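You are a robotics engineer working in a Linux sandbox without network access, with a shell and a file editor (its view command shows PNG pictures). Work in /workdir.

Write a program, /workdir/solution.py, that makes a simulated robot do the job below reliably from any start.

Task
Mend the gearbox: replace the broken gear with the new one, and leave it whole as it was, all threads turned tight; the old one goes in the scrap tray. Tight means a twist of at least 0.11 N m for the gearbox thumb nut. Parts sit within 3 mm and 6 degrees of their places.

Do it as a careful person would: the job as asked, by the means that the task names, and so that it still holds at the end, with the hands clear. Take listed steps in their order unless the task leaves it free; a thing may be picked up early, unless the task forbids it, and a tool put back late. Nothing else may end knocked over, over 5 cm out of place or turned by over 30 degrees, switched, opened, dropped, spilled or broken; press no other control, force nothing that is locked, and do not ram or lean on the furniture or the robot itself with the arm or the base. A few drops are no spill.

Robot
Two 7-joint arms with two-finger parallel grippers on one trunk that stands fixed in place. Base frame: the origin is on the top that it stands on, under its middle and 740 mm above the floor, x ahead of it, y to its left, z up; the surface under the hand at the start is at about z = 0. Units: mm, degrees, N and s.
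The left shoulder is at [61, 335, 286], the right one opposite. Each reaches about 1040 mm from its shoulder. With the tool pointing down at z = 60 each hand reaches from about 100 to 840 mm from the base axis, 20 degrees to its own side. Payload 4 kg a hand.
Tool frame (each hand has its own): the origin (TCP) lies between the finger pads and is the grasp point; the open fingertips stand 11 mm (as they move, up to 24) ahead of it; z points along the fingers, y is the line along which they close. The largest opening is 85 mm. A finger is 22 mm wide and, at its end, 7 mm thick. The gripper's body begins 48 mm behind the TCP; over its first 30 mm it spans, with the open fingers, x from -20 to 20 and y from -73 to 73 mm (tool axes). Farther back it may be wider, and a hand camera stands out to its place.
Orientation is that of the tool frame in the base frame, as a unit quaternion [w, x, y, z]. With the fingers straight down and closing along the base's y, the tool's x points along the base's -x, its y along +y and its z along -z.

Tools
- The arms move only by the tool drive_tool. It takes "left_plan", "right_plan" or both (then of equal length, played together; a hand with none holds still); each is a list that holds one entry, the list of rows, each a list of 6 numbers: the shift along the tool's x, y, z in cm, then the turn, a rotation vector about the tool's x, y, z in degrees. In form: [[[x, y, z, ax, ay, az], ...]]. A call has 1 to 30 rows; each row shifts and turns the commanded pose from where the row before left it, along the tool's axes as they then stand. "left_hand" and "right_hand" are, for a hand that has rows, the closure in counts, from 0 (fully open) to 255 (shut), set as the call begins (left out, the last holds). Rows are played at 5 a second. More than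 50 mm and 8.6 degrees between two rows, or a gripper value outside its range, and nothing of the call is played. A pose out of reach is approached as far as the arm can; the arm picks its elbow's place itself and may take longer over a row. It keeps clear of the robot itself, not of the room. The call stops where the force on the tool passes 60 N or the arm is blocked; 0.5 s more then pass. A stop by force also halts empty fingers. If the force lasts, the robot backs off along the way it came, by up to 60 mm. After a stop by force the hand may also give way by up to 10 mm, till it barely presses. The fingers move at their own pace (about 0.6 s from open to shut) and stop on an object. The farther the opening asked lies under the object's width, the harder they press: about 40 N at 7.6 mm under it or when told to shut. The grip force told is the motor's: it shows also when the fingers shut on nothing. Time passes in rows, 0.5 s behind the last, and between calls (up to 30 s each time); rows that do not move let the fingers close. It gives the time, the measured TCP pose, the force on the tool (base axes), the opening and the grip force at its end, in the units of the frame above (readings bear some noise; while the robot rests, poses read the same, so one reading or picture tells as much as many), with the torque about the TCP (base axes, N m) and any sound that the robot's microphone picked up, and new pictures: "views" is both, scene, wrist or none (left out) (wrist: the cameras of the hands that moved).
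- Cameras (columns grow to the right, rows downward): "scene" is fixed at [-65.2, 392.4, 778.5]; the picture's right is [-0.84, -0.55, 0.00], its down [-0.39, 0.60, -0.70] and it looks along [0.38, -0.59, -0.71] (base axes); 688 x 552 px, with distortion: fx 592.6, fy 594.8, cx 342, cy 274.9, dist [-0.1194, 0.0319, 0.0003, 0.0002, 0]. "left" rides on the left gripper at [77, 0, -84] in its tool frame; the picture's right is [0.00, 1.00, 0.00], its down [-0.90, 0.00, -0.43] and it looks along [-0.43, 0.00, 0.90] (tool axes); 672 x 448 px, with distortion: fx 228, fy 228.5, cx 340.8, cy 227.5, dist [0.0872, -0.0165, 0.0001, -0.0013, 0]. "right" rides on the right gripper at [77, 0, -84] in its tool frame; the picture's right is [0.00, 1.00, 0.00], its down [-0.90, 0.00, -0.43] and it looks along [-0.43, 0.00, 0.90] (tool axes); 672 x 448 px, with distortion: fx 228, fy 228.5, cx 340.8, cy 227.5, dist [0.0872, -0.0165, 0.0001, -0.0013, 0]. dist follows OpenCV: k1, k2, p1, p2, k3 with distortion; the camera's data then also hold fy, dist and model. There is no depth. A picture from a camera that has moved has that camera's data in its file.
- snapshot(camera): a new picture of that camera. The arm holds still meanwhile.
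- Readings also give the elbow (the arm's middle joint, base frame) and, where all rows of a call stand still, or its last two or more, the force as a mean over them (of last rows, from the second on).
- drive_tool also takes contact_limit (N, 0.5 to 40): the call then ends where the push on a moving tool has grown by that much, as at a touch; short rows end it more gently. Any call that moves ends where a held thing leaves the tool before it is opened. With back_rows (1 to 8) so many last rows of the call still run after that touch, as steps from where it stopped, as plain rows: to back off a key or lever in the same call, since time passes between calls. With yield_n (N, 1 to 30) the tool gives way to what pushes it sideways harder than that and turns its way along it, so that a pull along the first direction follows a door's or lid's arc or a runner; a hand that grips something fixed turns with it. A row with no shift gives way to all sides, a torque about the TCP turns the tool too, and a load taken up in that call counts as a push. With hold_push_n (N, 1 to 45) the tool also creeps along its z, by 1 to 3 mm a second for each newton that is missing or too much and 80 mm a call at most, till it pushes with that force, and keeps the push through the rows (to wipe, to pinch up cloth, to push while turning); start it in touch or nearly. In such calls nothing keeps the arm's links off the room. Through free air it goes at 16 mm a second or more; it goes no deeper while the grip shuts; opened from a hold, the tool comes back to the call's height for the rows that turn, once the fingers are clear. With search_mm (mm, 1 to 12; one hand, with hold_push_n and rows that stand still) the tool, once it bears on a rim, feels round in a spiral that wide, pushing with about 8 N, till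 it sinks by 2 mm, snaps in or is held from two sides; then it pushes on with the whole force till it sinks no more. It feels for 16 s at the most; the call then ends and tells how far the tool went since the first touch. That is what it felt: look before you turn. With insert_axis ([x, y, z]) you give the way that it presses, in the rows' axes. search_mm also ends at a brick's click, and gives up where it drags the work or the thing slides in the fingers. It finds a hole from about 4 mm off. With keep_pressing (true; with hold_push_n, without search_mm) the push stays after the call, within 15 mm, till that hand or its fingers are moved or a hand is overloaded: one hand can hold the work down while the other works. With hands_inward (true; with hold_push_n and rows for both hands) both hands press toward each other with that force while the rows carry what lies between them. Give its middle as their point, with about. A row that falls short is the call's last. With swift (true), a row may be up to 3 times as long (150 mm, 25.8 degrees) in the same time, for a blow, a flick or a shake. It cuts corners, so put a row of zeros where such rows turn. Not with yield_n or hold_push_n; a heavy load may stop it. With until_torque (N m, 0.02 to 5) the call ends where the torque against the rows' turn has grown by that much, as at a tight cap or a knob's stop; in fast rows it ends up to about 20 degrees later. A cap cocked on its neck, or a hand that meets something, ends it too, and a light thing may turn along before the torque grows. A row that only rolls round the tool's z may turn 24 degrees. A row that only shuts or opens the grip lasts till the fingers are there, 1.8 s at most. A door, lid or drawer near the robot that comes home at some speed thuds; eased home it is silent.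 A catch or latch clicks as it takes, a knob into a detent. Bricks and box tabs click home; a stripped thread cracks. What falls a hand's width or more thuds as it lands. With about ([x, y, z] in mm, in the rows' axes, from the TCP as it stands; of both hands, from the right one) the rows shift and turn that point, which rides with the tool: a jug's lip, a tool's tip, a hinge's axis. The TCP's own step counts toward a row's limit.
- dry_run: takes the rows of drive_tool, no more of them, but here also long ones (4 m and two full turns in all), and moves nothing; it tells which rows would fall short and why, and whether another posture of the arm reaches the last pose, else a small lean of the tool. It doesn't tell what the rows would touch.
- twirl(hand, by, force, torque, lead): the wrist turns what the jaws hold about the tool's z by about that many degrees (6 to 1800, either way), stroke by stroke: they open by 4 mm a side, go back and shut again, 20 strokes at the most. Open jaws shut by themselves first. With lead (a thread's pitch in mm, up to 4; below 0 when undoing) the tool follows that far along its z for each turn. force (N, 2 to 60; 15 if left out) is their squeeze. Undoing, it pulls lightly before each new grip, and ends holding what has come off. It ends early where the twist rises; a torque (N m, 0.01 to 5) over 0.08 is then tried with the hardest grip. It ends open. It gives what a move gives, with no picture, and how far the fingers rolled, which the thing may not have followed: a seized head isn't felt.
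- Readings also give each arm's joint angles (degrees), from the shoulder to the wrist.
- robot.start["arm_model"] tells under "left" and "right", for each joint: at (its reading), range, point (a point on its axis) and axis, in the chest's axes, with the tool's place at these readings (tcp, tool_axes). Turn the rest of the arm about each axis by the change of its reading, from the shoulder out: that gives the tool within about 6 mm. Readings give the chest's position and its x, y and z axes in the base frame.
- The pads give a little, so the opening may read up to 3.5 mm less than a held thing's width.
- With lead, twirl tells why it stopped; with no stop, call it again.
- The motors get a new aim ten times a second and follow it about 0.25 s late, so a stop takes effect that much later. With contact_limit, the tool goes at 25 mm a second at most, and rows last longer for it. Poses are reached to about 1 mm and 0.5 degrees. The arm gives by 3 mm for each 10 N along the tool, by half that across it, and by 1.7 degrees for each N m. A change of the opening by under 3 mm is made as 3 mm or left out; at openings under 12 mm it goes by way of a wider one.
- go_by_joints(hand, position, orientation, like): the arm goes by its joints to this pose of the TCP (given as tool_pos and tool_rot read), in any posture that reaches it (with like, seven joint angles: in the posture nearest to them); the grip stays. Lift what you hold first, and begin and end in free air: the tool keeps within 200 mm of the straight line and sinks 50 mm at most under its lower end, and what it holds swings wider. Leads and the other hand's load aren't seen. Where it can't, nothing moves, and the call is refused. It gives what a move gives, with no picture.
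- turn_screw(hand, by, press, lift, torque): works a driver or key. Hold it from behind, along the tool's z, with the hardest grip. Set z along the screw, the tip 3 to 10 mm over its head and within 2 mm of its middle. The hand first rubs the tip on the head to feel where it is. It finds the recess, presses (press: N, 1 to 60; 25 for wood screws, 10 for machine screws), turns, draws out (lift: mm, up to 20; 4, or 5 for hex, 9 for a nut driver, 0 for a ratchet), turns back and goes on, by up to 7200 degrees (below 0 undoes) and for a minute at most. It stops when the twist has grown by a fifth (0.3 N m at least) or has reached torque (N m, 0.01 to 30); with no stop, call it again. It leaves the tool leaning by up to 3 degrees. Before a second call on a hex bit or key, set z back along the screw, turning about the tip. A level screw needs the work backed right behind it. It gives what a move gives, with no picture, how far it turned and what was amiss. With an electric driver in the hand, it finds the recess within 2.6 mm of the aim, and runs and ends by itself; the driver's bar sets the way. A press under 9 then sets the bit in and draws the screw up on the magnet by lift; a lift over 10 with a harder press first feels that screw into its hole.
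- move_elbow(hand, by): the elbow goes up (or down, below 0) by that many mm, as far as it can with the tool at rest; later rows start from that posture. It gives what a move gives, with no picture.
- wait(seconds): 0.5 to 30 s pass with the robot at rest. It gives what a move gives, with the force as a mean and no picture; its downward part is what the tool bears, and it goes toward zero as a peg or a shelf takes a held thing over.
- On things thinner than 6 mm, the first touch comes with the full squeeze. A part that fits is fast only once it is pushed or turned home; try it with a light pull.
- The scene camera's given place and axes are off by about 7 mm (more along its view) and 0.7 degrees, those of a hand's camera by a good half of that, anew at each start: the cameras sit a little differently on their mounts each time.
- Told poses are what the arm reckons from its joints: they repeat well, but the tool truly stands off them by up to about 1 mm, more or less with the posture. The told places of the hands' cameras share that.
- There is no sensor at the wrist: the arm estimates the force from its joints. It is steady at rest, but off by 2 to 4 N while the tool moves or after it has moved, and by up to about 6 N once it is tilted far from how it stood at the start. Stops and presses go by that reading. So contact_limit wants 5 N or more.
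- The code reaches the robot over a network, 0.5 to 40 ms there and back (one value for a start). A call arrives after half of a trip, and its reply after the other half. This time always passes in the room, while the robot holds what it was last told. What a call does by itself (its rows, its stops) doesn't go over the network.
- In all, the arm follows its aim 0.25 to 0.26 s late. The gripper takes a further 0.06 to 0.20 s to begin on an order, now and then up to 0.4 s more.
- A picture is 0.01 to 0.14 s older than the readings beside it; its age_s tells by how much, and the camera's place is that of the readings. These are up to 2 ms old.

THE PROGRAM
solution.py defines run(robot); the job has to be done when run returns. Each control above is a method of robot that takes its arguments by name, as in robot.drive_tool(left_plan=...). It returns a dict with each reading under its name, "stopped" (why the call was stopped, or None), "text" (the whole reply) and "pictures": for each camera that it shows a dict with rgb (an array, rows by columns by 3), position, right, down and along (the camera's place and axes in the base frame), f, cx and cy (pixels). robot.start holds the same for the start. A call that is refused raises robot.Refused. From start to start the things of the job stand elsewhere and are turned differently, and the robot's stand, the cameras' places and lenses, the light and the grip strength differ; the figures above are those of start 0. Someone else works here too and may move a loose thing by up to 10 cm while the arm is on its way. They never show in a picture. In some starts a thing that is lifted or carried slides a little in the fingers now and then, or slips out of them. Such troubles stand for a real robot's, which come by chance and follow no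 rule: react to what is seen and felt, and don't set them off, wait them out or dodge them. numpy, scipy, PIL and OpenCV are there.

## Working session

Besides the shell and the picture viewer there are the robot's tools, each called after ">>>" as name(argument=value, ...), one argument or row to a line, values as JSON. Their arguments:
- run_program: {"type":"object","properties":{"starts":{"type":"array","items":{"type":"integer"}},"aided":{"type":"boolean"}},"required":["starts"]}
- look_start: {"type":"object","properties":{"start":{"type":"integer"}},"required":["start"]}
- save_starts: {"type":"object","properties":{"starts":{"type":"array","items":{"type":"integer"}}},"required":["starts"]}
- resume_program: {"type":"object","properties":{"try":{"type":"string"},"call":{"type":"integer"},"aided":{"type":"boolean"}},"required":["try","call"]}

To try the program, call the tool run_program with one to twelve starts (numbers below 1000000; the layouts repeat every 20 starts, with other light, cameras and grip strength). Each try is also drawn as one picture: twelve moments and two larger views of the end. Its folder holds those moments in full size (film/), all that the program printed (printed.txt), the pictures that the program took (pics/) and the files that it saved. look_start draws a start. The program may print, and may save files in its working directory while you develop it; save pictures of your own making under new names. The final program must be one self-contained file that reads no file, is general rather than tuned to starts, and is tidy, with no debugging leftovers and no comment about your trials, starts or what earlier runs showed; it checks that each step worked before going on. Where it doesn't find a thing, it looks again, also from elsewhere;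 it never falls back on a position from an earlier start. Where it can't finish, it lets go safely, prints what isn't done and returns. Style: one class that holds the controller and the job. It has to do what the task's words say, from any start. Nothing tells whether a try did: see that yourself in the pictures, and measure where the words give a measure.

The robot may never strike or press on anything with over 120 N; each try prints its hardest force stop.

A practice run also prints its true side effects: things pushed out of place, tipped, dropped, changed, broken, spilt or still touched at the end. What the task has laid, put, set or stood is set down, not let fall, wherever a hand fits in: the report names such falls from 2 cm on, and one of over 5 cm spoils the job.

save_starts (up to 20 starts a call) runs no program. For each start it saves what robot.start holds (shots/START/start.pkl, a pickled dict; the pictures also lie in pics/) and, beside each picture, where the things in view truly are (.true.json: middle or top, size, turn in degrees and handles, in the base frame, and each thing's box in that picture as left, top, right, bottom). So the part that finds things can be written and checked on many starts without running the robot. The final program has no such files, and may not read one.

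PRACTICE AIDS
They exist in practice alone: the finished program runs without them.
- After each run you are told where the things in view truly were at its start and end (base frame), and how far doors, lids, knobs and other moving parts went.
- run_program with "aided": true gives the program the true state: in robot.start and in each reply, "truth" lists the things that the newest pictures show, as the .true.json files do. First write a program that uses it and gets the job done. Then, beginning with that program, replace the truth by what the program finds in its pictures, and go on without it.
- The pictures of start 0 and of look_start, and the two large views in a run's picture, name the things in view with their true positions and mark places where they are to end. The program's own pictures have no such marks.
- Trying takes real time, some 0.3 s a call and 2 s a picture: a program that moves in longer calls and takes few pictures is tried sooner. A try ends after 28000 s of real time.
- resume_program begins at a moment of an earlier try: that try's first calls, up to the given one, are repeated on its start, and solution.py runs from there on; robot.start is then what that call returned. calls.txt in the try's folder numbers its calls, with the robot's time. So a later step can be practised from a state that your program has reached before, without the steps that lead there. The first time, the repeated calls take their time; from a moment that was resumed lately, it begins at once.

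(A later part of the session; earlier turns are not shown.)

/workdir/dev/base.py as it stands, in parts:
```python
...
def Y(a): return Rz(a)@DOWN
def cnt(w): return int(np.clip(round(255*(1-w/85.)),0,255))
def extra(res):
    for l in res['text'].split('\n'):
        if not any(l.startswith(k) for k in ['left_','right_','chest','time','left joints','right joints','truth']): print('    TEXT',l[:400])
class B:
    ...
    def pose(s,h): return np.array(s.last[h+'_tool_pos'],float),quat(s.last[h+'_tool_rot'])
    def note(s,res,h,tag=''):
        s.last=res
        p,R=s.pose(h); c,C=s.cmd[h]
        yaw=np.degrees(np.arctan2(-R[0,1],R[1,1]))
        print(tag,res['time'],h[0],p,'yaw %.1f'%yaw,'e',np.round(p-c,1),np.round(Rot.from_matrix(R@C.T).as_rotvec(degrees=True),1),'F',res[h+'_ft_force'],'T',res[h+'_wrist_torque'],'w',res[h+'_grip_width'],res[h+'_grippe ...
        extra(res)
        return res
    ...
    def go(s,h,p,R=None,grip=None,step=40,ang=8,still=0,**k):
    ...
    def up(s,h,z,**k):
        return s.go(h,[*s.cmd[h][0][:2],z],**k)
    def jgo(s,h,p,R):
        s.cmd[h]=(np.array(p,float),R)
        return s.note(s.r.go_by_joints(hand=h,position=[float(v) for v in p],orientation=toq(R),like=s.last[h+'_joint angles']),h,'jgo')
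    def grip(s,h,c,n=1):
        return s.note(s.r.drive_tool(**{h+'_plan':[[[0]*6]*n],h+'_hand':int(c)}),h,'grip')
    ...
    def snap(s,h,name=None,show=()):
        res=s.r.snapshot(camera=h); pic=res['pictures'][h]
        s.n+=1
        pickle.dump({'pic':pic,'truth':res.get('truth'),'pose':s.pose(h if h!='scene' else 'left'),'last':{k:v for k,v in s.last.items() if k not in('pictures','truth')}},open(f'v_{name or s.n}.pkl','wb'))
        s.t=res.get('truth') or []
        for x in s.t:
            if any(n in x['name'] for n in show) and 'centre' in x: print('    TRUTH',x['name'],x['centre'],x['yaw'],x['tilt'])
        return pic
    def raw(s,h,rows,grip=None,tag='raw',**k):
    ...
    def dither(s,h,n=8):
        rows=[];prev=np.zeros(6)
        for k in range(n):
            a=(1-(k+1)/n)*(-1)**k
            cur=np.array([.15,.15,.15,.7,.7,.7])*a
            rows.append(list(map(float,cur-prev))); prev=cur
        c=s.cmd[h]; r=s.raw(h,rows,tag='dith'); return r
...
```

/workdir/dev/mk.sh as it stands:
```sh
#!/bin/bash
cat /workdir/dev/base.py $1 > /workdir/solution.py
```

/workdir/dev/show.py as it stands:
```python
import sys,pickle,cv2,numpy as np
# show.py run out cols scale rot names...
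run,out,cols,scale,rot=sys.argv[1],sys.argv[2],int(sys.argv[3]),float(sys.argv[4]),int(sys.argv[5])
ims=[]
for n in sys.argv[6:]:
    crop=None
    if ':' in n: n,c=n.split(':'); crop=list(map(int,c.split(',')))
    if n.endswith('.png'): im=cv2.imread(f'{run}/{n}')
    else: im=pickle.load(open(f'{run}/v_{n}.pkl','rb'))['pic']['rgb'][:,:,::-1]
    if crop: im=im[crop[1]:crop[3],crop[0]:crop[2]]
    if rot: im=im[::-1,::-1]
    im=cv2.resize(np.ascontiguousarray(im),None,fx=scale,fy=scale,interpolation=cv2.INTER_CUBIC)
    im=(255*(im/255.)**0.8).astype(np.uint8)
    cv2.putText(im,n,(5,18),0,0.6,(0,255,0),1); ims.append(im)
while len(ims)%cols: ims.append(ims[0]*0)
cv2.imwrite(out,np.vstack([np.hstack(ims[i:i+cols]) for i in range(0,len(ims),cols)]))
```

>>> resume_program(
  try="005_start0",
  call=79,
  aided=true,
)

```text
start 0: the program ran to its end; ended at 497 s after 59 calls; force stops 0; side effects: none; picture: runs/006_start0/film.png
truly, at the start (base frame, mm): steel pinion middle [338.0, 38.0, 49.0], turned -90.0 degrees; new gear middle [412.0, 187.0, 18.0], turned -40.0 degrees; yellow gear middle [338.0, -38.0, 40.0], turned -90.0 degrees; green top plate middle [338.0, 0.0, 55.0], turned -90.0 degrees; gearbox thumb nut middle [338.0, 89.0, 66.0], turned -90.0 degrees; gearbox thumb nut middle [338.0, -89.0, 66.0], turned -90.0 degrees; red handwheel middle [338.0, 38.0, 74.0], turned -90.0 degrees; broken gear middle [338.0, 0.0, 40.0], turned -90.0 degrees; scrap tray top [233.0, -262.0, 4.0], turned -57.0 degrees; leaflet middle [575.0, -15.0, 133.0], turned -91.0 degrees; brass pole middle [428.0, 299.0, 47.0], turned -90.0 degrees; brass pole middle [428.0, 337.0, 47.0], turned -90.0 degrees; scrap tray middle [233.0, -262.0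, 12.0], turned -57.0 degrees; white horse middle [358.0, 344.0, 22.0], turned -97.0 degrees; brass pole middle [428.0, 375.0, 47.0], turned -90.0 degrees; white horse middle [303.0, 340.0, 22.0], turned -87.0 degrees
truly, at the end (base frame, mm): steel pinion middle [338.0, 38.0, 49.0], turned -90.0 degrees; new gear middle [412.0, 187.0, 18.0], turned -40.0 degrees; yellow gear middle [338.0, -38.0, 40.0], turned -90.0 degrees; green top plate middle [166.0, 0.0, 5.0], turned -90.0 degrees; gearbox thumb nut middle [241.0, 60.0, 6.0], turned -96.0 degrees; gearbox thumb nut middle [240.0, 11.0, 6.0], turned -90.0 degrees; red handwheel middle [241.0, 130.0, 11.0], turned -90.0 degrees; broken gear middle [338.0, 0.0, 40.0], turned -90.0 degrees; scrap tray top [233.0, -262.0, 4.0], turned -57.0 degrees; leaflet middle [575.0, -15.0, 133.0], turned -91.0 degrees; scrap tray middle [233.0, -262.0, 12.0], turned -57.0 degrees; white horse middle [303.0, 340.0, 22.0], turned -87.0 degrees; white horse middle [245.0, 365.0, 22.0], turned -95.0 degrees; white horse middle [298.0, 440.0, 22.0], turned -81.0 degrees; white horse middle [358.0, 344.0, 22.0], turned -97.0 degrees; white horse middle [353.0, 444.0, 22.0], turned -86.0 degrees
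187.0, 18.0] -40.0 0
    TRUTH yellow gear [338.0, -38.0, 40.0] -90.0 0
    TRUTH green top plate [340.0, 0.0, 69.0] -90.0 2
    TRUTH gearbox thumb nut [241.0, 60.0, 6.0] -96.0 0
    TRUTH gearbox thumb nut [240.0, 11.0, 6.0] -90.0 0
    TRUTH broken gear [338.0, 0.0, 40.0] -90.0 0
go 476.6 r [338.9   1.2 120.1] yaw -90.1 e [0.9 1.2 0.1] [-0.2 -0.2 -0.1] F [0.5, 0.7, -2.7] T [-0.05, 0.13, 0.05] w 43.9 39.6 
    TRUTH steel pinion [338.0, 38.0, 49.0] -90.0 0
    TRUTH green top plate [340.0, 0.0, 105.0] -90.0 2
go 478.2 r [165.8   0.4 119.4] yaw -90.1 e [ 0.8  0.4 -0.6] [-0.2 -0.3 -0.1] F [1.5, 0.8, -2.1] T [-0.16, 0.3, 0.04] w 43.9 39.8 
go 479.4 r [165.9   0.8  31.2] yaw -90.1 e [ 0.9  0.8 -0.8] [-0.2 -0.2 -0.1] F [-0.6, 0.8, -0.8] T [-0.11, -0.04, -0.01] w 43.9 39.9 
go 481.0 r [165.2   1.1  22. ] yaw -90.1 e [0.2 1.1 7. ] [-0.2 -0.2 -0.1] F [0.2, 0.9, 0.4] T [-0.12, 0.11, 0.09] w 43.9 39.8 stopped in row 5 (right hand): the force on the tool changed by as much as was asked; the commanded pose now lies on the row's line, as far along as the tool got
    TEXT stopped in row 5 (right hand): the force on the tool changed by as much as was asked; the commanded pose now lies on the row's line, as far along as the tool got
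    TRUTH green top plate [166.0, 0.0, 7.0] -90.0 2
grip 481.9 r [165.2   1.   21.9] yaw -90.1 e [ 0.  -0.1 -0.1] [0. 0. 0.] F [-0.1, 0.9, 0.2] T [-0.11, 0.07, 0.1] w 56.5 0.0 
go 482.6 r [164.9   1.1  60.5] yaw -90.2 e [-0.3  0.   0.5] [ 0.2  0.1 -0.1] F [-0.2, 2.2, -0.7] T [-0.27, 0.05, -0.05] w 56.5 0.1 
    TRUTH green top plate [166.0, 0.0, 5.0] -90.0 0
go 483.6 r [165.9   0.9 120.6] yaw -90.2 e [ 0.7 -0.2  0.6] [ 0.2  0.1 -0.1] F [0.1, 1.5, -0.6] T [-0.2, 0.2, -0.06] w 56.5 0.1 
go 485.8 r [338.1   0.1 110.1] yaw -90.0 e [0.1 0.1 0.1] [-0.1  0.2 -0. ] F [-1.3, 0.6, -1.4] T [-0.07, -0.13, -0.1] w 85.3 0.0 
go 487.5 r [338.9 -37.4  94.7] yaw -90.0 e [ 0.9  0.6 -0.3] [-0.1  0.2 -0. ] F [0.6, 0.0, -0.9] T [0.06, 0.11, -0.08] w 85.3 0.0 
go 490.4 r [339.9 -19.7 109.3] yaw 0.0 e [ 1.9  0.3 -0.7] [-0.1  0.1  0. ] F [-0.1, 1.0, -2.1] T [-0.19, 0.03, 0.05] w 85.3 0.1 
go 491.2 r [339.6 -19.7 109.2] yaw -0.1 e [ 1.6  0.3 -0.8] [-0.1  0.1 -0.1] F [-0.2, 1.3, -1.9] T [-0.23, 0.04, 0.06] w 85.3 0.1 
go 493.1 r [311.7 -10.7 109.7] yaw 0.3 e [ 1.7 -0.7 -0.3] [0.4 0.3 0.3] F [-0.2, 0.4, 0.1] T [0.21, 0.13, -0.02] w 85.3 0.1 
go 497.0 r [338.3 -38.9 108.9] yaw -89.7 e [ 0.3 -0.9 -1.1] [0.2 0.3 0.3] F [0.0, 0.7, 0.3] T [-0.08, 0.05, -0.11] w 85.3 0.2
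```

```bash
cd /workdir; head -40 $(ls -d runs/* | tail -1)/printed.txt
```

```text
raw 388.7 r [337.5 -88.5  88.5] yaw -109.9 e [0.2 0.  0.4] [-0.1  0.1 -0.2] F [0.2, 1.6, -1.0] T [-0.26, 0.1, 0.08] w 34.6 0.1 
jgo 389.9 r [337.7 -88.9  87.7] yaw -120.1 e [ 0.2  0.1 -0.3] [-0.1  0.1 -0.1] F [0.8, 0.9, -0.8] T [-0.01, 0.25, 0.03] w 34.6 0.1 
turn 394.0 r [337.4 -89.8  88.7] yaw 80.0 e [-0.1 -0.8 -2.3] [0.  0.2 0. ] F [-5.3, -1.4, -7.3] T [-0.34, 0.17, -0.01] w 22.3 23.1 
[-5.8, 68.0, -89.3, 117.4, 70.4, 79.5, 150.4]
back 397.5 r [337.5 -88.8  88.5] yaw -120.0 e [ 0.   0.2 -0. ] [0.1 0.1 0. ] F [0.1, 0.9, -0.9] T [-0.12, 0.08, -0.02] w 32.4 0.1 
turn 401.4 r [337.3 -90.2  89.3] yaw 79.8 e [-0.2 -1.2 -2.2] [-0.1  0.2 -0.2] F [-2.9, -1.1, -5.2] T [-0.33, -0.07, -0.01] w 22.0 23.2 
[-5.8, 67.7, -89.2, 117.3, 70.1, 79.5, 150.4]
back 404.9 r [338.2 -88.4  89. ] yaw -120.2 e [ 0.7  0.6 -0.1] [-0.2  0.  -0.2] F [-0.9, 1.0, -0.2] T [-0.22, 0.05, -0.05] w 32.4 0.1 
turn 408.9 r [337.3 -90.   89.9] yaw 79.9 e [-0.2 -1.  -2.2] [-0.2  0.  -0.1] F [-4.7, -3.7, -6.0] T [-0.21, -0.04, 0.01] w 22.0 22.5 
[-5.8, 67.4, -89.0, 117.4, 70.0, 79.1, 150.5]
back 412.4 r [338.2 -88.3  89.7] yaw -120.0 e [0.7 0.7 0.1] [-0.  -0.2  0. ] F [0.1, -0.5, -0.4] T [0.09, 0.04, -0.04] w 32.4 0.1 
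turn 416.4 r [337.3 -90.3  90.2] yaw 79.9 e [-0.2 -1.3 -2.4] [-0.2  0.  -0.1] F [-2.0, -3.0, -5.6] T [-0.21, 0.14, -0.03] w 22.3 22.5 
[-5.9, 67.3, -89.0, 117.3, 69.9, 79.1, 150.6]
back 419.9 r [337.8 -87.9  90.1] yaw -120.2 e [ 0.3  1.1 -0.1] [ 0.2  0.1 -0.2] F [0.4, 0.8, -0.4] T [-0.1, 0.09, -0.08] w 32.4 0.0 
turn 423.6 r [337.2 -90.   90.6] yaw 80.2 e [-0.3 -1.  -2.6] [ 0.1 -0.1  0.2] F [-5.0, -2.6, -6.5] T [-0.2, 0.23, 0.0] w 22.3 23.2 
[-5.9, 67.2, -89.1, 117.5, 70.1, 78.9, 150.7]
back 427.0 r [337.5 -89.   90.3] yaw -120.1 e [ 0.   0.  -0.4] [-0.2  0.  -0.1] F [0.6, 1.0, -0.7] T [-0.16, 0.15, 0.0] w 32.4 0.1 
turn 430.7 r [337.5 -89.3  91.3] yaw 80.1 e [ 0.  -0.3 -2.4] [-0.1 -0.1  0.1] F [-5.4, -3.5, -7.0] T [-0.04, 0.2, 0.0] w 22.3 23.1 
[-5.8, 67.0, -88.9, 117.3, 69.8, 78.8, 150.8]
back 434.1 r [337.7 -89.   90.6] yaw -120.3 e [ 0.2  0.  -0.7] [ 0.1  0.2 -0.3] F [-0.1, 0.9, 0.1] T [-0.14, -0.01, 0.01] w 32.4 0.0 
turn 437.8 r [337.7 -89.5  93.2] yaw 80.2 e [ 0.2 -0.5 -1.1] [0.1 0.1 0.2] F [-6.2, -2.8, -3.4] T [-0.24, 0.12, -0.05] w 22.3 23.1 
[-6.0, 66.7, -89.0, 117.1, 69.4, 78.7, 151.3]
back 441.3 r [337.8 -88.2  91.7] yaw -120.3 e [ 0.3  0.8 -0.1] [-0.  -0.2 -0.3] F [0.2, 1.8, -0.5] T [-0.3, 0.01, -0.01] w 31.7 0.1 
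turn 445.2 r [337.8 -90.   93.9] yaw 80.3 e [ 0.3 -1.  -0.9] [0.1 0.4 0.3] F [-4.7, -3.8, -3.4] T [-0.07, 0.39, 0.0] w 22.3 23.1 
[-6.3, 66.9, -89.3, 117.0, 69.2, 78.9, 151.8]
back 449.4 r [337.5 -89.4  91.7] yaw -120.2 e [ 0.  -0.4 -0.7] [-0.1 -0.1 -0.2] F [0.2, 2.1, -0.5] T [-0.27, 0.2, -0.06] w 32.4 0.0 
turn 453.3 r [338.  -89.2  95.1] yaw 80.3 e [ 0.5 -0.2 -0.3] [ 0.4 -0.1  0.3] F [-3.0, 1.1, -2.2] T [-0.07, 0.21, -0.07] w 22.3 22.9 
[-6.3, 66.4, -89.2, 117.4, 69.4, 78.4, 151.4]
    TRUTH gearbox thumb nut [241.0, 60.0, 6.0] -96.0 0
    TRUTH gearbox thumb nut [338.0, -89.0, 74.0] 80.0 1
go 454.9 r [337.4 -89.8 109.4] yaw 80.0 e [-0.1 -0.8 -0.6] [ 0.1 -0.2  0. ] F [0.5, 0.9, -1.4] T [-0.09, 0.17, -0.03] w 22.3 23.3 
    TRUTH gearbox thumb nut [241.0, 60.0, 6.0] -96.0 0
    TRUTH gearbox thumb nut [338.0, -90.0, 88.0] 80.0 0
go 459.8 r [239.8   9.8 109.6] yaw -90.2 e [-0.2 -0.2 -0.4] [ 0.2  0.  -0.2] F [0.2, 0.4, -1.8] T [-0.03, -0.04, -0.06] w 22.3 23.2 
go 460.7 r [239.7   9.8  35.6] yaw -90.0 e [-0.3 -0.2 -0.4] [ 0.2  0.  -0. ] F [0.2, 0.8, -0.7] T [-0.05, 0.14, 0.04] w 22.3 23.0 
go 462.2 r [239.5   9.5  27. ] yaw -90.0 e [-0.5 -0.5  7. ] [ 0.2  0.  -0. ] F [0.2, 1.7, 0.0] T [-0.16, 0.13, 0.09] w 22.3 23.0 stopped in row 5 (right hand): the force on the tool changed by as much as was asked; the commanded pose now lies on the row's line, as far along as the tool got
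    TEXT stopped in row 5 (right hand): the force on the tool changed by as much as was asked; the commanded pose now lies on the row's line, as far along as the tool got
    TRUTH gearbox thumb nut [241.0, 60.0, 6.0] -96.0 0
    TRUTH gearbox thumb nut [240.0, 11.0, 6.0] -90.0 0
grip 463.2 r [239.5   9.6  27. ] yaw -90.0 e [0.  0.1 0. ] [0. 0. 0.] F [0.2, 1.8, -0.1] T [-0.16, 0.11, 0.1] w 33.5 0.1 
```

```bash
cd /workdir; sed -n 41,60p runs/006_start0/printed.txt; python3 dev/show.py runs/006_start0 dev/a.png 2 2.4 1 open0:150,30,530,300 open1:150,30,530,300 open2:150,100,530,370 open3:150,0,530,270;  python3 dev/show.py runs/006_start0 dev/b.png 2 1.2 1 held set2 plate0 plate4 
```

```text
go 464.6 r [240.3  10.7  60. ] yaw -90.0 e [0.8 1.2 0. ] [0. 0. 0.] F [-0.2, 0.6, -0.8] T [-0.08, 0.08, -0.14] w 33.5 0.1 
    TRUTH gearbox thumb nut [241.0, 60.0, 6.0] -96.0 0
    TRUTH gearbox thumb nut [240.0, 11.0, 6.0] -90.0 0
go 465.6 r [240.3  10.5 110.7] yaw -90.0 e [0.8 1.  0.7] [ 0.1 -0.1 -0. ] F [-0.5, 1.8, -0.2] T [-0.23, -0.05, -0.03] w 33.5 0.1 
go 466.7 r [339.2   0.2 110.1] yaw -90.0 e [1.2 0.2 0.1] [-0.2  0.1 -0. ] F [0.1, 1.6, 0.3] T [-0.26, 0.06, -0.02] w 56.9 0.0 
go 468.0 r [337.8   1.1  70.8] yaw -90.0 e [-0.2  1.1 -0.2] [-0.2 -0.1 -0. ] F [-0.7, 0.9, 1.1] T [-0.14, 0.01, 0.05] w 56.9 0.0 
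dith 470.1 r [338.9   1.1  70.9] yaw -90.2 e [ 0.9  1.1 -0.1] [-0.1 -0.1 -0.2] F [-0.4, 0.6, -0.7] T [-0.09, 0.07, -0.06] w 56.9 0.0 
grip 471.8 r [337.9   1.4  70.9] yaw -90.1 e [-0.1  1.4 -0.1] [-0.1  0.2 -0.1] F [-3.3, 1.2, -0.3] T [0.09, 0.07, -0.03] w 43.9 40.3 
    TRUTH green top plate [339.0, 0.0, 55.0] -90.0 1
go 473.7 r [338.9   1.5  84.1] yaw -90.1 e [ 0.9  1.5 -0.9] [-0.2 -0.2 -0.1] F [-0.3, 2.3, -2.0] T [-0.34, 0.07, -0.04] w 43.9 39.6 
    TRUTH steel pinion [338.0, 38.0, 49.0] -90.0 2
    TRUTH new gear [412.0, 187.0, 18.0] -40.0 0
    TRUTH yellow gear [338.0, -38.0, 40.0] -90.0 0
    TRUTH green top plate [340.0, 0.0, 69.0] -90.0 2
    TRUTH gearbox thumb nut [241.0, 60.0, 6.0] -96.0 0
    TRUTH gearbox thumb nut [240.0, 11.0, 6.0] -90.0 0
    TRUTH broken gear [338.0, 0.0, 40.0] -90.0 0
go 476.6 r [338.9   1.2 120.1] yaw -90.1 e [0.9 1.2 0.1] [-0.2 -0.2 -0.1] F [0.5, 0.7, -2.7] T [-0.05, 0.13, 0.05] w 43.9 39.6 
    TRUTH steel pinion [338.0, 38.0, 49.0] -90.0 0
    TRUTH green top plate [340.0, 0.0, 105.0] -90.0 2
```

View /workdir/dev/a.png

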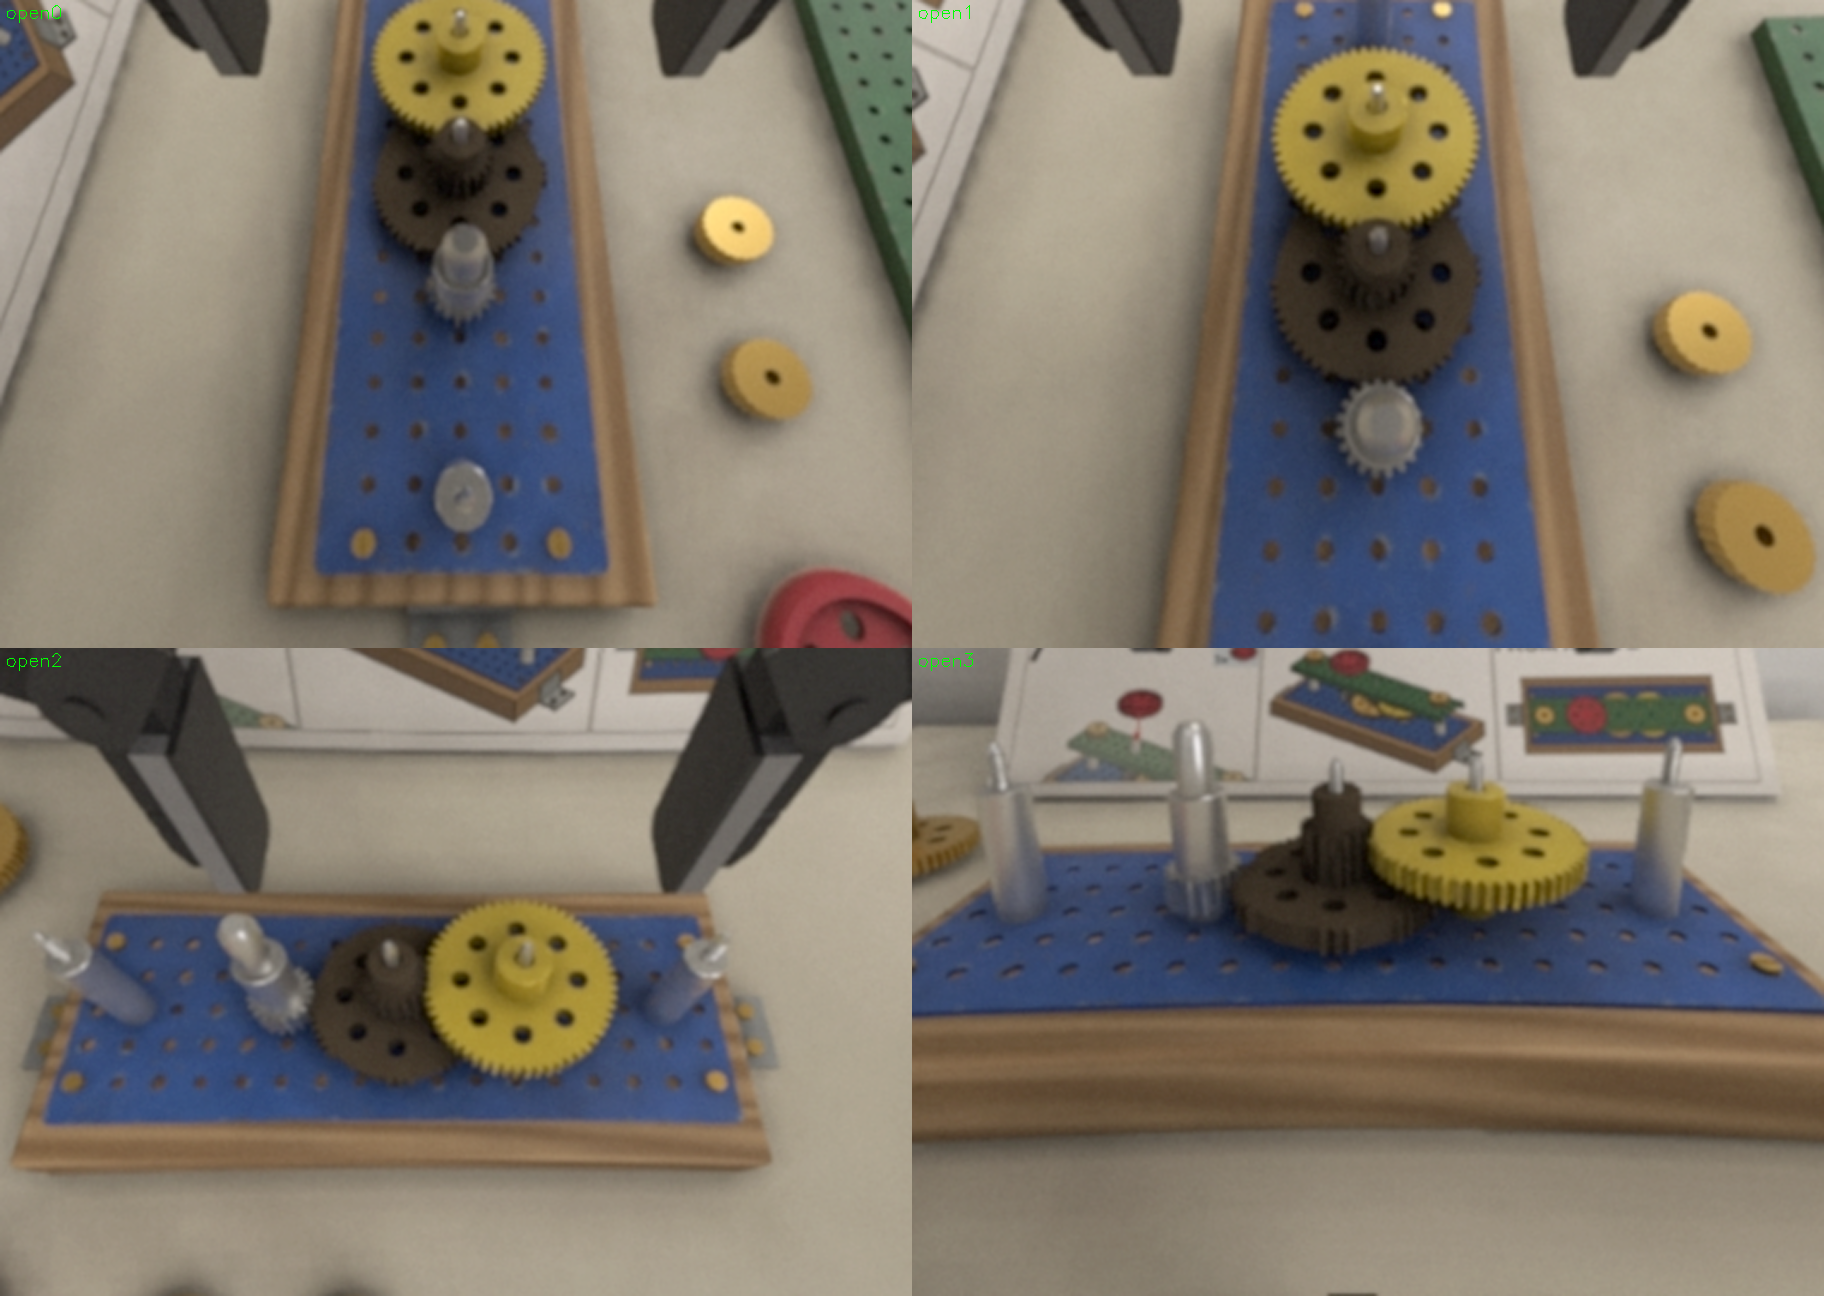

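View /workdir/dev/b.png

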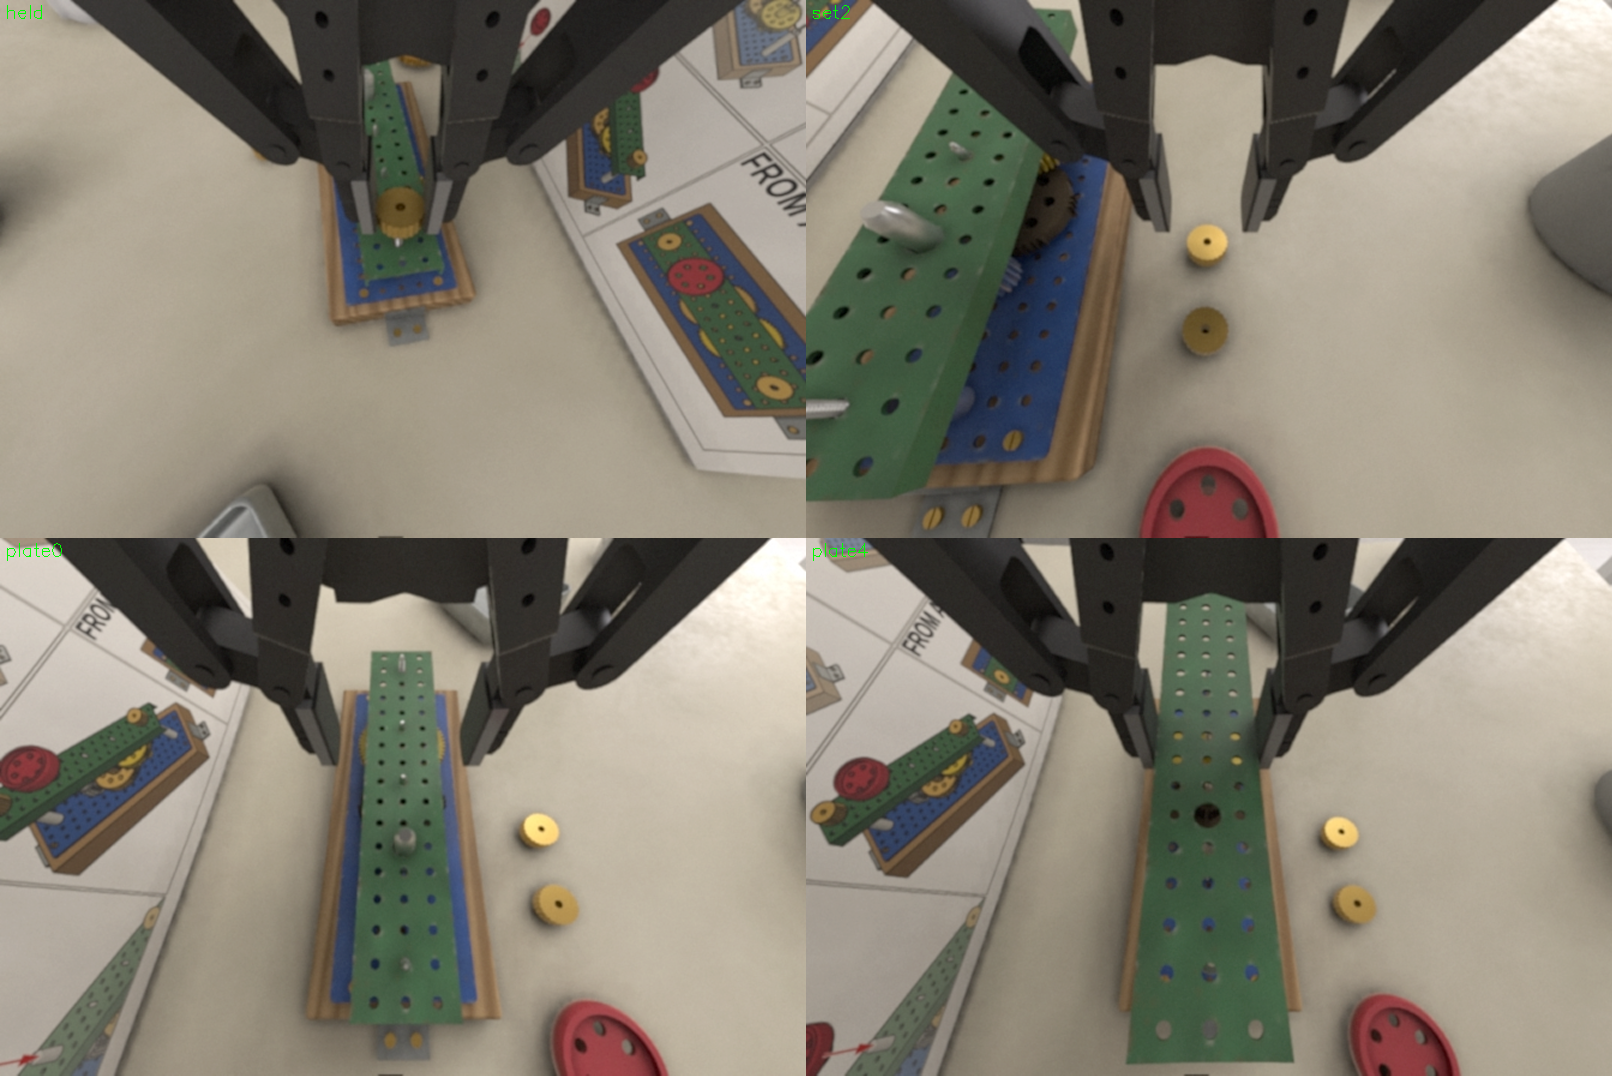

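```bash
cd /workdir; tail -1 runs/006_start0/calls.txt; cat > dev/e6.py <<'E'
def run(robot):
    b=B(robot); h='right'
    W=Y(-90)
    b.jgo(h,[338,-38,100],W); b.grip(h,cnt(26))
    b.up(h,73,step=10); b.dither(h); b.snap(h,'y0')
    b.grip(h,255); b.snap(h,'y1',['yellow'])
    b.up(h,125,step=4); b.snap(h,'y2',['yellow','broken'])
    b.go(h,[250,200,125]); b.up(h,58); b.up(h,40,step=3,contact_limit=5); b.snap(h,'y3',['yellow'])
    b.grip(h,cnt(26)); b.up(h,90); b.snap(h,'y4',['yellow']); b.up(h,125)
    b.jgo(h,[338,0,110],W); b.snap(h,'b0')
    b.up(h,73,step=10); b.dither(h)
    b.grip(h,255); b.snap(h,'b1',['broken'])
    b.up(h,125,step=4); b.snap(h,'b2',['broken','pinion'])
    b.go(h,[300,-200,125]); b.up(h,58); b.up(h,40,step=3,contact_limit=5); b.snap(h,'b3',['broken'])
    b.grip(h,cnt(26)); b.up(h,90); b.snap(h,'b4',['broken']); b.up(h,125)
    b.go(h,[338,0,110],W); b.snap(h,'e0')
    b.go(h,[412,187,125],W); b.snap(h,'g0',['new'])
    b.jgo(h,[412,187,80],W); b.snap(h,'g1',['new'])
    b.up(h,51,step=10); b.dither(h); b.snap(h,'g2')
    b.grip(h,255); b.snap(h,'g3',['new'])
    b.up(h,125); b.snap(h,'g4',['new'])
    b.go(h,[338,0,125]); b.dither(h); b.snap(h,'g5',['new'])
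    for z in (116,113,110,107,104,100,92,86,82,79,76,73,71):
        r=b.up(h,z,step=3,contact_limit=8); b.snap(h,f'i{z}',['new','pinion'])
        if r['stopped']: break
E
dev/mk.sh dev/e6.py
```

```text
138 497.0 s drive_tool
```

>>> resume_program(
  try="006_start0",
  call=138,
  aided=true,
)

```text
start 0: the program ran to its end; ended at 558 s after 75 calls; force stops 0; side effects: gears double is still touched; picture: runs/007_start0/film.png
truly, at the start (base frame, mm): steel pinion middle [338.0, 38.0, 49.0], turned -90.0 degrees; new gear middle [412.0, 187.0, 18.0], turned -40.0 degrees; yellow gear middle [338.0, -38.0, 40.0], turned -90.0 degrees; green top plate middle [338.0, 0.0, 55.0], turned -90.0 degrees; gearbox thumb nut middle [338.0, 89.0, 66.0], turned -90.0 degrees; gearbox thumb nut middle [338.0, -89.0, 66.0], turned -90.0 degrees; red handwheel middle [338.0, 38.0, 74.0], turned -90.0 degrees; broken gear middle [338.0, 0.0, 40.0], turned -90.0 degrees; scrap tray top [233.0, -262.0, 4.0], turned -57.0 degrees; leaflet middle [575.0, -15.0, 133.0], turned -91.0 degrees; brass pole middle [428.0, 299.0, 47.0], turned -90.0 degrees; brass pole middle [428.0, 337.0, 47.0], turned -90.0 degrees; scrap tray middle [233.0, -262.0, 12.0], turned -57.0 degrees; white horse middle [358.0, 344.0, 22.0], turned -97.0 degrees; brass pole middle [428.0, 375.0, 47.0], turned -90.0 degrees; white horse middle [303.0, 340.0, 22.0], turned -87.0 degrees
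truly, at the end (base frame, mm): steel pinion middle [338.0, 38.0, 49.0], turned -90.0 degrees; new gear middle [338.0, 0.0, 40.0], turned -40.0 degrees; yellow gear middle [251.0, 200.0, 18.0], turned -90.0 degrees; green top plate middle [166.0, 0.0, 5.0], turned -90.0 degrees; gearbox thumb nut middle [241.0, 60.0, 6.0], turned -96.0 degrees; gearbox thumb nut middle [240.0, 11.0, 6.0], turned -90.0 degrees; red handwheel middle [241.0, 130.0, 11.0], turned -90.0 degrees; broken gear middle [301.0, -200.0, 18.0], turned -90.0 degrees; scrap tray top [233.0, -262.0, 4.0], turned -57.0 degrees; leaflet middle [575.0, -15.0, 133.0], turned -91.0 degrees; scrap tray middle [233.0, -262.0, 12.0], turned -57.0 degrees; white horse middle [303.0, 340.0, 22.0], turned -87.0 degrees; brass pole middle [428.0, 299.0, 47.0], turned -90.0 degrees; white horse middle [245.0, 365.0, 22.0], turned -95.0 degrees; white horse middle [298.0, 440.0, 22.0], turned -81.0 degrees; white horse middle [358.0, 344.0, 22.0], turned -97.0 degrees

go 549.2 r [338.3  -0.4 109.6] yaw -89.8 e [ 0.3 -0.4 -0.4] [0.  0.  0.2] F [0.0, -0.5, -1.3] T [-0.01, 0.2, -0.05] w 14.0 40.4 
    TRUTH steel pinion [338.0, 38.0, 49.0] -90.0 0
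    TRUTH new gear [339.0, 0.0, 77.0] -40.0 1
go 549.9 r [338.2  -0.5 106.7] yaw -89.8 e [ 0.2 -0.5 -0.3] [0.  0.  0.2] F [0.6, 0.6, -1.6] T [-0.02, 0.15, 0.0] w 14.0 39.7 
    TRUTH steel pinion [338.0, 38.0, 49.0] -90.0 0
    TRUTH new gear [339.0, 0.0, 74.0] -40.0 1
go 550.6 r [337.9  -0.4 103.6] yaw -89.8 e [-0.1 -0.4 -0.4] [0.  0.  0.2] F [-1.5, 0.9, -1.3] T [-0.21, -0.05, 0.06] w 14.0 39.8 
    TRUTH steel pinion [338.0, 38.0, 49.0] -90.0 0
    TRUTH new gear [339.0, 0.0, 71.0] -40.0 1
go 551.6 r [338.2  -0.4  99.9] yaw -89.9 e [ 0.2 -0.4 -0.1] [-0.1  0.2  0.1] F [-3.4, -1.2, 0.0] T [-0.04, -0.07, 0.06] w 14.0 39.4 
    TRUTH steel pinion [338.0, 38.0, 49.0] -90.0 0
    TRUTH new gear [338.0, 0.0, 67.0] -40.0 2
go 552.7 r [338.   -0.4  91.5] yaw -89.9 e [ 0.  -0.4 -0.5] [-0.1  0.2  0.1] F [-2.1, 0.5, -0.4] T [-0.39, 0.07, 0.03] w 14.0 39.5 
    TRUTH steel pinion [338.0, 38.0, 49.0] -90.0 0
    TRUTH new gear [338.0, 0.0, 59.0] -40.0 2
go 553.6 r [337.7  -0.5  85.5] yaw -89.9 e [-0.3 -0.5 -0.5] [-0.1  0.1  0.1] F [-3.1, -0.9, -0.8] T [-0.22, 0.15, 0.01] w 14.0 39.5 
    TRUTH steel pinion [338.0, 38.0, 49.0] -90.0 0
    TRUTH new gear [338.0, 0.0, 53.0] -40.0 2
go 554.6 r [337.6  -0.5  82.3] yaw -89.8 e [-0.4 -0.5  0.3] [0.  0.2 0.2] F [-3.4, -0.6, -1.0] T [-0.15, 0.12, 0.07] w 14.0 40.4 
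    TRUTH steel pinion [338.0, 38.0, 49.0] -90.0 0
    TRUTH new gear [338.0, 0.0, 50.0] -40.0 1
go 555.3 r [337.4  -0.6  78.6] yaw -89.9 e [-0.6 -0.6 -0.4] [0.  0.2 0.1] F [-1.8, -0.3, -1.2] T [-0.12, 0.22, 0.02] w 14.0 40.1 
    TRUTH steel pinion [338.0, 38.0, 49.0] -90.0 0
    TRUTH new gear [338.0, 0.0, 46.0] -40.0 1
go 556.0 r [337.6  -0.4  75.6] yaw -89.9 e [-0.4 -0.4 -0.4] [0.  0.2 0.1] F [-1.0, -0.6, -1.0] T [-0.22, 0.27, 0.01] w 14.0 39.2 
    TRUTH steel pinion [338.0, 38.0, 49.0] -90.0 0
    TRUTH new gear [338.0, 0.0, 43.0] -40.0 1
go 556.8 r [337.5  -0.5  72.6] yaw -89.9 e [-0.5 -0.5 -0.4] [0.  0.2 0.1] F [-1.4, -0.6, -1.9] T [-0.2, 0.09, 0.04] w 14.0 40.0 
    TRUTH steel pinion [338.0, 38.0, 49.0] -90.0 0
    TRUTH new gear [338.0, 0.0, 40.0] -40.0 1
go 557.5 r [337.4  -0.5  72.4] yaw -89.9 e [-0.6 -0.5  1.4] [0.  0.2 0.1] F [-2.0, -1.4, 1.8] T [-0.21, 0.11, 0.05] w 14.0 39.4 
    TRUTH steel pinion [338.0, 38.0, 49.0] -90.0 0
    TRUTH new gear [338.0, 0.0, 40.0] -40.0 1
```

```bash
cd /workdir; grep -v "TEXT stopped" $(ls -d runs/* | tail -1)/printed.txt | head -62 | cut -c1-170
```

```text
jgo 497.8 r [337.8 -38.6 100.1] yaw -90.2 e [-0.2 -0.6  0.1] [ 0.1  0.2 -0.2] F [0.6, 1.6, -0.4] T [-0.23, 0.1, 0.04] w 85.3 0.0 
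grip 499.1 r [337.6 -38.6 100.1] yaw -90.2 e [-0.4 -0.6  0.1] [ 0.1  0.2 -0.2] F [0.7, 1.6, -0.3] T [-0.23, 0.12, 0.05] w 25.6 0.0 
go 500.2 r [337.9 -38.3  72.7] yaw -90.2 e [-0.1 -0.3 -0.3] [ 0.1  0.2 -0.2] F [0.4, 0.7, -0.1] T [-0.21, 0.24, 0.04] w 25.6 0.1 
dith 502.4 r [338.3 -38.   71.9] yaw -89.8 e [ 0.3  0.  -1.1] [0.  0.2 0.2] F [0.7, 0.4, 0.6] T [-0.01, 0.2, 0.01] w 25.6 0.1 
grip 503.3 r [337.8 -38.3  72.7] yaw -89.8 e [-0.2 -0.3 -0.3] [0.  0.2 0.2] F [-0.3, 1.0, 2.2] T [-0.08, 0.24, 0.06] w 15.8 39.9 
    TRUTH yellow gear [338.0, -38.0, 40.0] -90.0 0
go 506.4 r [338.2 -38.  124.5] yaw -89.8 e [ 0.2  0.  -0.5] [0.  0.2 0.2] F [-0.4, 0.9, -2.3] T [-0.11, -0.01, -0.09] w 15.8 39.9 
    TRUTH yellow gear [339.0, -38.0, 91.0] -90.0 0
    TRUTH broken gear [338.0, 0.0, 40.0] -90.0 0
go 509.1 r [250.4 199.7 125.3] yaw -89.8 e [ 0.4 -0.3  0.3] [0.  0.  0.2] F [1.0, 1.5, -2.0] T [-0.3, 0.12, 0.07] w 15.8 40.4 
go 510.1 r [249.6 199.9  58.7] yaw -89.8 e [-0.4 -0.1  0.7] [ 0.  -0.2  0.2] F [-0.5, 0.5, -1.4] T [-0.06, -0.03, 0.02] w 15.8 40.2 
go 511.5 r [250.6 200.2  51.4] yaw -89.8 e [ 0.6  0.2 11.4] [0.  0.  0.2] F [-0.1, 0.7, 0.1] T [-0.1, 0.05, 0.03] w 15.8 39.8 stopped in row 5 (right hand): the force on 
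    TRUTH yellow gear [251.0, 200.0, 18.0] -90.0 0
    TRUTH yellow flag [178.0, 372.0, 22.0] -90.0 0
grip 512.6 r [250.6 200.2  51.3] yaw -89.8 e [ 0.   0.  -0.1] [0. 0. 0.] F [-0.1, 0.6, 0.0] T [-0.07, 0.05, 0.03] w 26.3 0.0 
go 514.1 r [249.5 200.6  88.9] yaw -89.8 e [-1.1  0.4 -1.1] [0. 0. 0.] F [0.9, 1.7, 0.2] T [-0.21, 0.25, -0.05] w 26.3 0.0 
    TRUTH yellow gear [251.0, 200.0, 18.0] -90.0 0
    TRUTH yellow flag [178.0, 372.0, 22.0] -90.0 0
go 514.8 r [249.6 199.9 125.2] yaw -89.8 e [-1.  -0.3  0.2] [ 0.1 -0.1 -0. ] F [-0.2, 1.6, -0.8] T [-0.23, 0.06, -0.06] w 26.3 0.1 
jgo 517.0 r [337.7  -0.2 110.5] yaw -90.0 e [-0.3 -0.2  0.5] [ 0.2  0.1 -0. ] F [0.5, 0.7, -0.9] T [-0.13, 0.2, -0.14] w 26.3 0.2 
go 518.4 r [337.5  -0.2  73.4] yaw -90.0 e [-0.5 -0.2  0.4] [-0.   0.2 -0. ] F [-0.1, 1.4, 0.9] T [-0.2, 0.0, 0.1] w 26.3 0.2 
dith 520.5 r [338.1   0.   73. ] yaw -90.0 e [0.1 0.  0. ] [ 0.   0.2 -0. ] F [0.5, 0.8, -0.1] T [-0.06, 0.07, 0.01] w 26.3 0.0 
grip 521.4 r [337.7   0.   73. ] yaw -90.0 e [-0.3  0.   0. ] [ 0.   0.2 -0. ] F [0.7, 1.2, 0.4] T [-0.12, 0.24, 0.1] w 14.0 39.7 
    TRUTH broken gear [338.0, 0.0, 40.0] -90.0 0
go 524.5 r [338.   -0.2 125.1] yaw -90.0 e [ 0.  -0.2  0.1] [ 0.  0. -0.] F [0.2, 1.8, -1.9] T [-0.35, 0.11, -0.04] w 14.0 39.6 
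    TRUTH steel pinion [338.0, 38.0, 49.0] -90.0 0
    TRUTH broken gear [339.0, 0.0, 92.0] -90.0 0
go 526.4 r [ 299.8 -199.6  125.1] yaw -90.0 e [-0.2  0.4  0.1] [ 0.  0. -0.] F [-0.6, 0.5, -2.6] T [-0.09, 0.08, 0.04] w 14.0 39.7 
go 527.3 r [ 299.9 -199.5   58.3] yaw -90.0 e [-0.1  0.5  0.3] [ 0.   0.2 -0. ] F [-0.3, 2.2, -1.8] T [-0.35, 0.03, -0.04] w 14.0 39.4 
go 528.7 r [ 300.1 -199.9   51.5] yaw -90.0 e [ 0.1  0.1 11.5] [ 0.   0.2 -0. ] F [-0.7, 2.1, 0.5] T [-0.35, -0.04, 0.07] w 14.0 40.1 stopped in row 4 (right hand): the f
    TRUTH broken gear [301.0, -200.0, 18.0] -90.0 0
grip 529.8 r [ 300.1 -199.9   51.5] yaw -90.0 e [0. 0. 0.] [0. 0. 0.] F [-0.2, 2.3, 0.1] T [-0.34, -0.05, 0.07] w 26.3 0.1 
go 530.7 r [ 299.1 -199.4   89.9] yaw -90.0 e [-1.   0.5 -0.1] [-0.2 -0.2  0. ] F [0.8, 2.2, 0.2] T [-0.32, 0.06, -0.06] w 26.3 0.1 
    TRUTH broken gear [301.0, -200.0, 18.0] -90.0 0
go 531.4 r [ 299.8 -199.   125.2] yaw -90.0 e [-0.3  0.9  0.2] [-0.1 -0.2  0. ] F [1.6, 0.7, -0.6] T [-0.13, 0.37, -0.01] w 26.3 0.1 
go 533.9 r [338.2  -0.9 110.1] yaw -90.2 e [ 0.2 -0.9  0.1] [ 0.  -0.2 -0.2] F [1.3, 1.1, -1.0] T [-0.13, 0.23, -0.04] w 26.3 0.0 
go 535.6 r [411.2 187.2 125.4] yaw -90.0 e [-0.8  0.2  0.4] [-0.1  0.1 -0. ] F [0.6, 2.0, 0.4] T [-0.4, 0.09, 0.01] w 26.3 0.1 
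    TRUTH new gear [412.0, 187.0, 18.0] -40.0 0
jgo 536.6 r [412.3 186.6  80.4] yaw -90.2 e [ 0.3 -0.4  0.4] [ 0.1 -0.1 -0.2] F [0.2, 0.6, -0.8] T [-0.03, 0.14, 0.05] w 26.3 0.1 
    TRUTH new gear [412.0, 187.0, 18.0] -40.0 0
go 537.8 r [411.9 186.   50.5] yaw -90.0 e [-0.1 -1.  -0.5] [ 0.1 -0.1 -0. ] F [0.6, 1.0, 0.0] T [-0.19, 0.1, 0.01] w 26.3 0.0 
dith 539.9 r [412.2 186.8  51. ] yaw -90.1 e [ 0.2 -0.2  0. ] [ 0.1  0.2 -0.1] F [0.0, 1.1, -1.6] T [-0.21, -0.03, 0.06] w 26.3 0.0 
grip 541.0 r [412.1 186.9  51. ] yaw -90.1 e [ 0.1 -0.1  0. ] [ 0.1  0.2 -0.1] F [-0.2, 0.7, -1.4] T [-0.1, 0.02, 0.02] w 14.0 39.5 
    TRUTH new gear [412.0, 188.0, 18.0] -40.0 2
go 542.7 r [411.8 187.7 124.7] yaw -90.1 e [-0.2  0.7 -0.3] [ 0.1  0.2 -0.1] F [0.5, 2.4, -2.4] T [-0.36, 0.11, -0.11] w 14.0 39.9 
    TRUTH new gear [412.0, 188.0, 92.0] -40.0 2
go 544.4 r [337.8  -0.8 124.9] yaw -90.1 e [-0.2 -0.8 -0.1] [ 0.2 -0.1 -0.1] F [0.1, 0.8, -2.1] T [-0.16, 0.05, -0.05] w 14.0 39.5 
dith 546.5 r [338.3   0.3 124.6] yaw -89.8 e [ 0.3  0.3 -0.4] [0.  0.  0.2] F [0.3, 0.6, -1.5] T [-0.11, 0.09, 0.03] w 14.0 39.7 
    TRUTH new gear [339.0, 1.0, 92.0] -40.0 1
go 547.7 r [338.6   0.4 115.9] yaw -89.8 e [ 0.6  0.4 -0.1] [0.  0.  0.2] F [0.0, 0.8, -1.2] T [-0.11, 0.1, 0.03] w 14.0 40.3 
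    TRUTH steel pinion [338.0, 38.0, 49.0] -90.0 0
    TRUTH new gear [339.0, 1.0, 83.0] -40.0 1
go 548.4 r [338.4  -0.3 113. ] yaw -89.8 e [ 0.4 -0.3  0. ] [0.  0.  0.2] F [-0.8, -0.4, -0.8] T [-0.03, 0.17, -0.01] w 14.0 40.0 
    TRUTH steel pinion [338.0, 38.0, 49.0] -90.0 0
    TRUTH new gear [339.0, 0.0, 80.0] -40.0 1
go 549.2 r [338.3  -0.4 109.6] yaw -89.8 e [ 0.3 -0.4 -0.4] [0.  0.  0.2] F [0.0, -0.5, -1.3] T [-0.01, 0.2, -0.05] w 14.0 40.4 
    TRUTH steel pinion [338.0, 38.0, 49.0] -90.0 0
    TRUTH new gear [339.0, 0.0, 77.0] -40.0 1
go 549.9 r [338.2  -0.5 106.7] yaw -89.8 e [ 0.2 -0.5 -0.3] [0.  0.  0.2] F [0.6, 0.6, -1.6] T [-0.02, 0.15, 0.0] w 14.0 39.7 
    TRUTH steel pinion [338.0, 38.0, 49.0] -90.0 0
    TRUTH new gear [339.0, 0.0, 74.0] -40.0 1
go 550.6 r [337.9  -0.4 103.6] yaw -89.8 e [-0.1 -0.4 -0.4] [0.  0.  0.2] F [-1.5, 0.9, -1.3] T [-0.21, -0.05, 0.06] w 14.0 39.8 
```

```bash
cd /workdir; tail -1 runs/007_start0/calls.txt; sed -i "s/res\['stopped'\] or '')/(res['stopped'] or '')[:60])/; s/'truth'\]): print/'truth','stopped']): print/" dev/base.py; cat > dev/e7.py <<'E'
def run(robot):
    b=B(robot); h='right'
    W=Y(-90)
    b.up(h,125,step=5)
    for dx,dy in ((1.5,0),(0,1.5),(2.5,0),(0,-2.5),(0,3.5)):
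        print('OFFSET',dx,dy)
        b.jgo(h,[337.4+dx,-.4+dy,122],W); b.dither(h)
        r=b.up(h,70,step=3,contact_limit=10); b.snap(h,f'o{dx}{dy}',['new'])
        if b.pose(h)[0][2]>80:
            b.raw(h,[Z]*3,hold_push_n=8,search_mm=5,tag='search'); b.snap(h,f'os{dx}{dy}',['new'])
        b.up(h,125,step=5)
    b.jgo(h,[337.4,-.4,122],W); r=b.up(h,70,step=3,contact_limit=10)
    b.grip(h,cnt(26)); b.up(h,125); b.snap(h,'newin',['new'])
    b.jgo(h,[250.3,200,100],W); b.up(h,51,step=10); b.dither(h); b.grip(h,255); b.up(h,125); b.snap(h,'yh',['yellow g'])
    b.go(h,[337.4,-38.3,125]); b.dither(h); r=b.up(h,70,step=3,contact_limit=10); b.snap(h,'yin',['yellow g','new'])
    b.grip(h,cnt(26)); b.up(h,125); b.snap(h,'yin2',['yellow g','new'])
    b.jgo(h,[165.3,0,100],W); b.grip(h,cnt(56)); b.snap(h,'pl0',['plate']); b.up(h,24,step=10); b.dither(h); b.grip(h,255); b.snap(h,'pl1',['plate']); b.up(h,110,step=10); b.snap(h,'pl2',['plate'])
    b.go(h,[337.4,-.2,110]); b.dither(h); b.snap(h,'pl3',['plate'])
    r=b.up(h,68,step=3,contact_limit=10); b.snap(h,'pl4',['plate','pinion'])
E
dev/mk.sh dev/e7.py
```

```text
213 557.5 s snapshot
```

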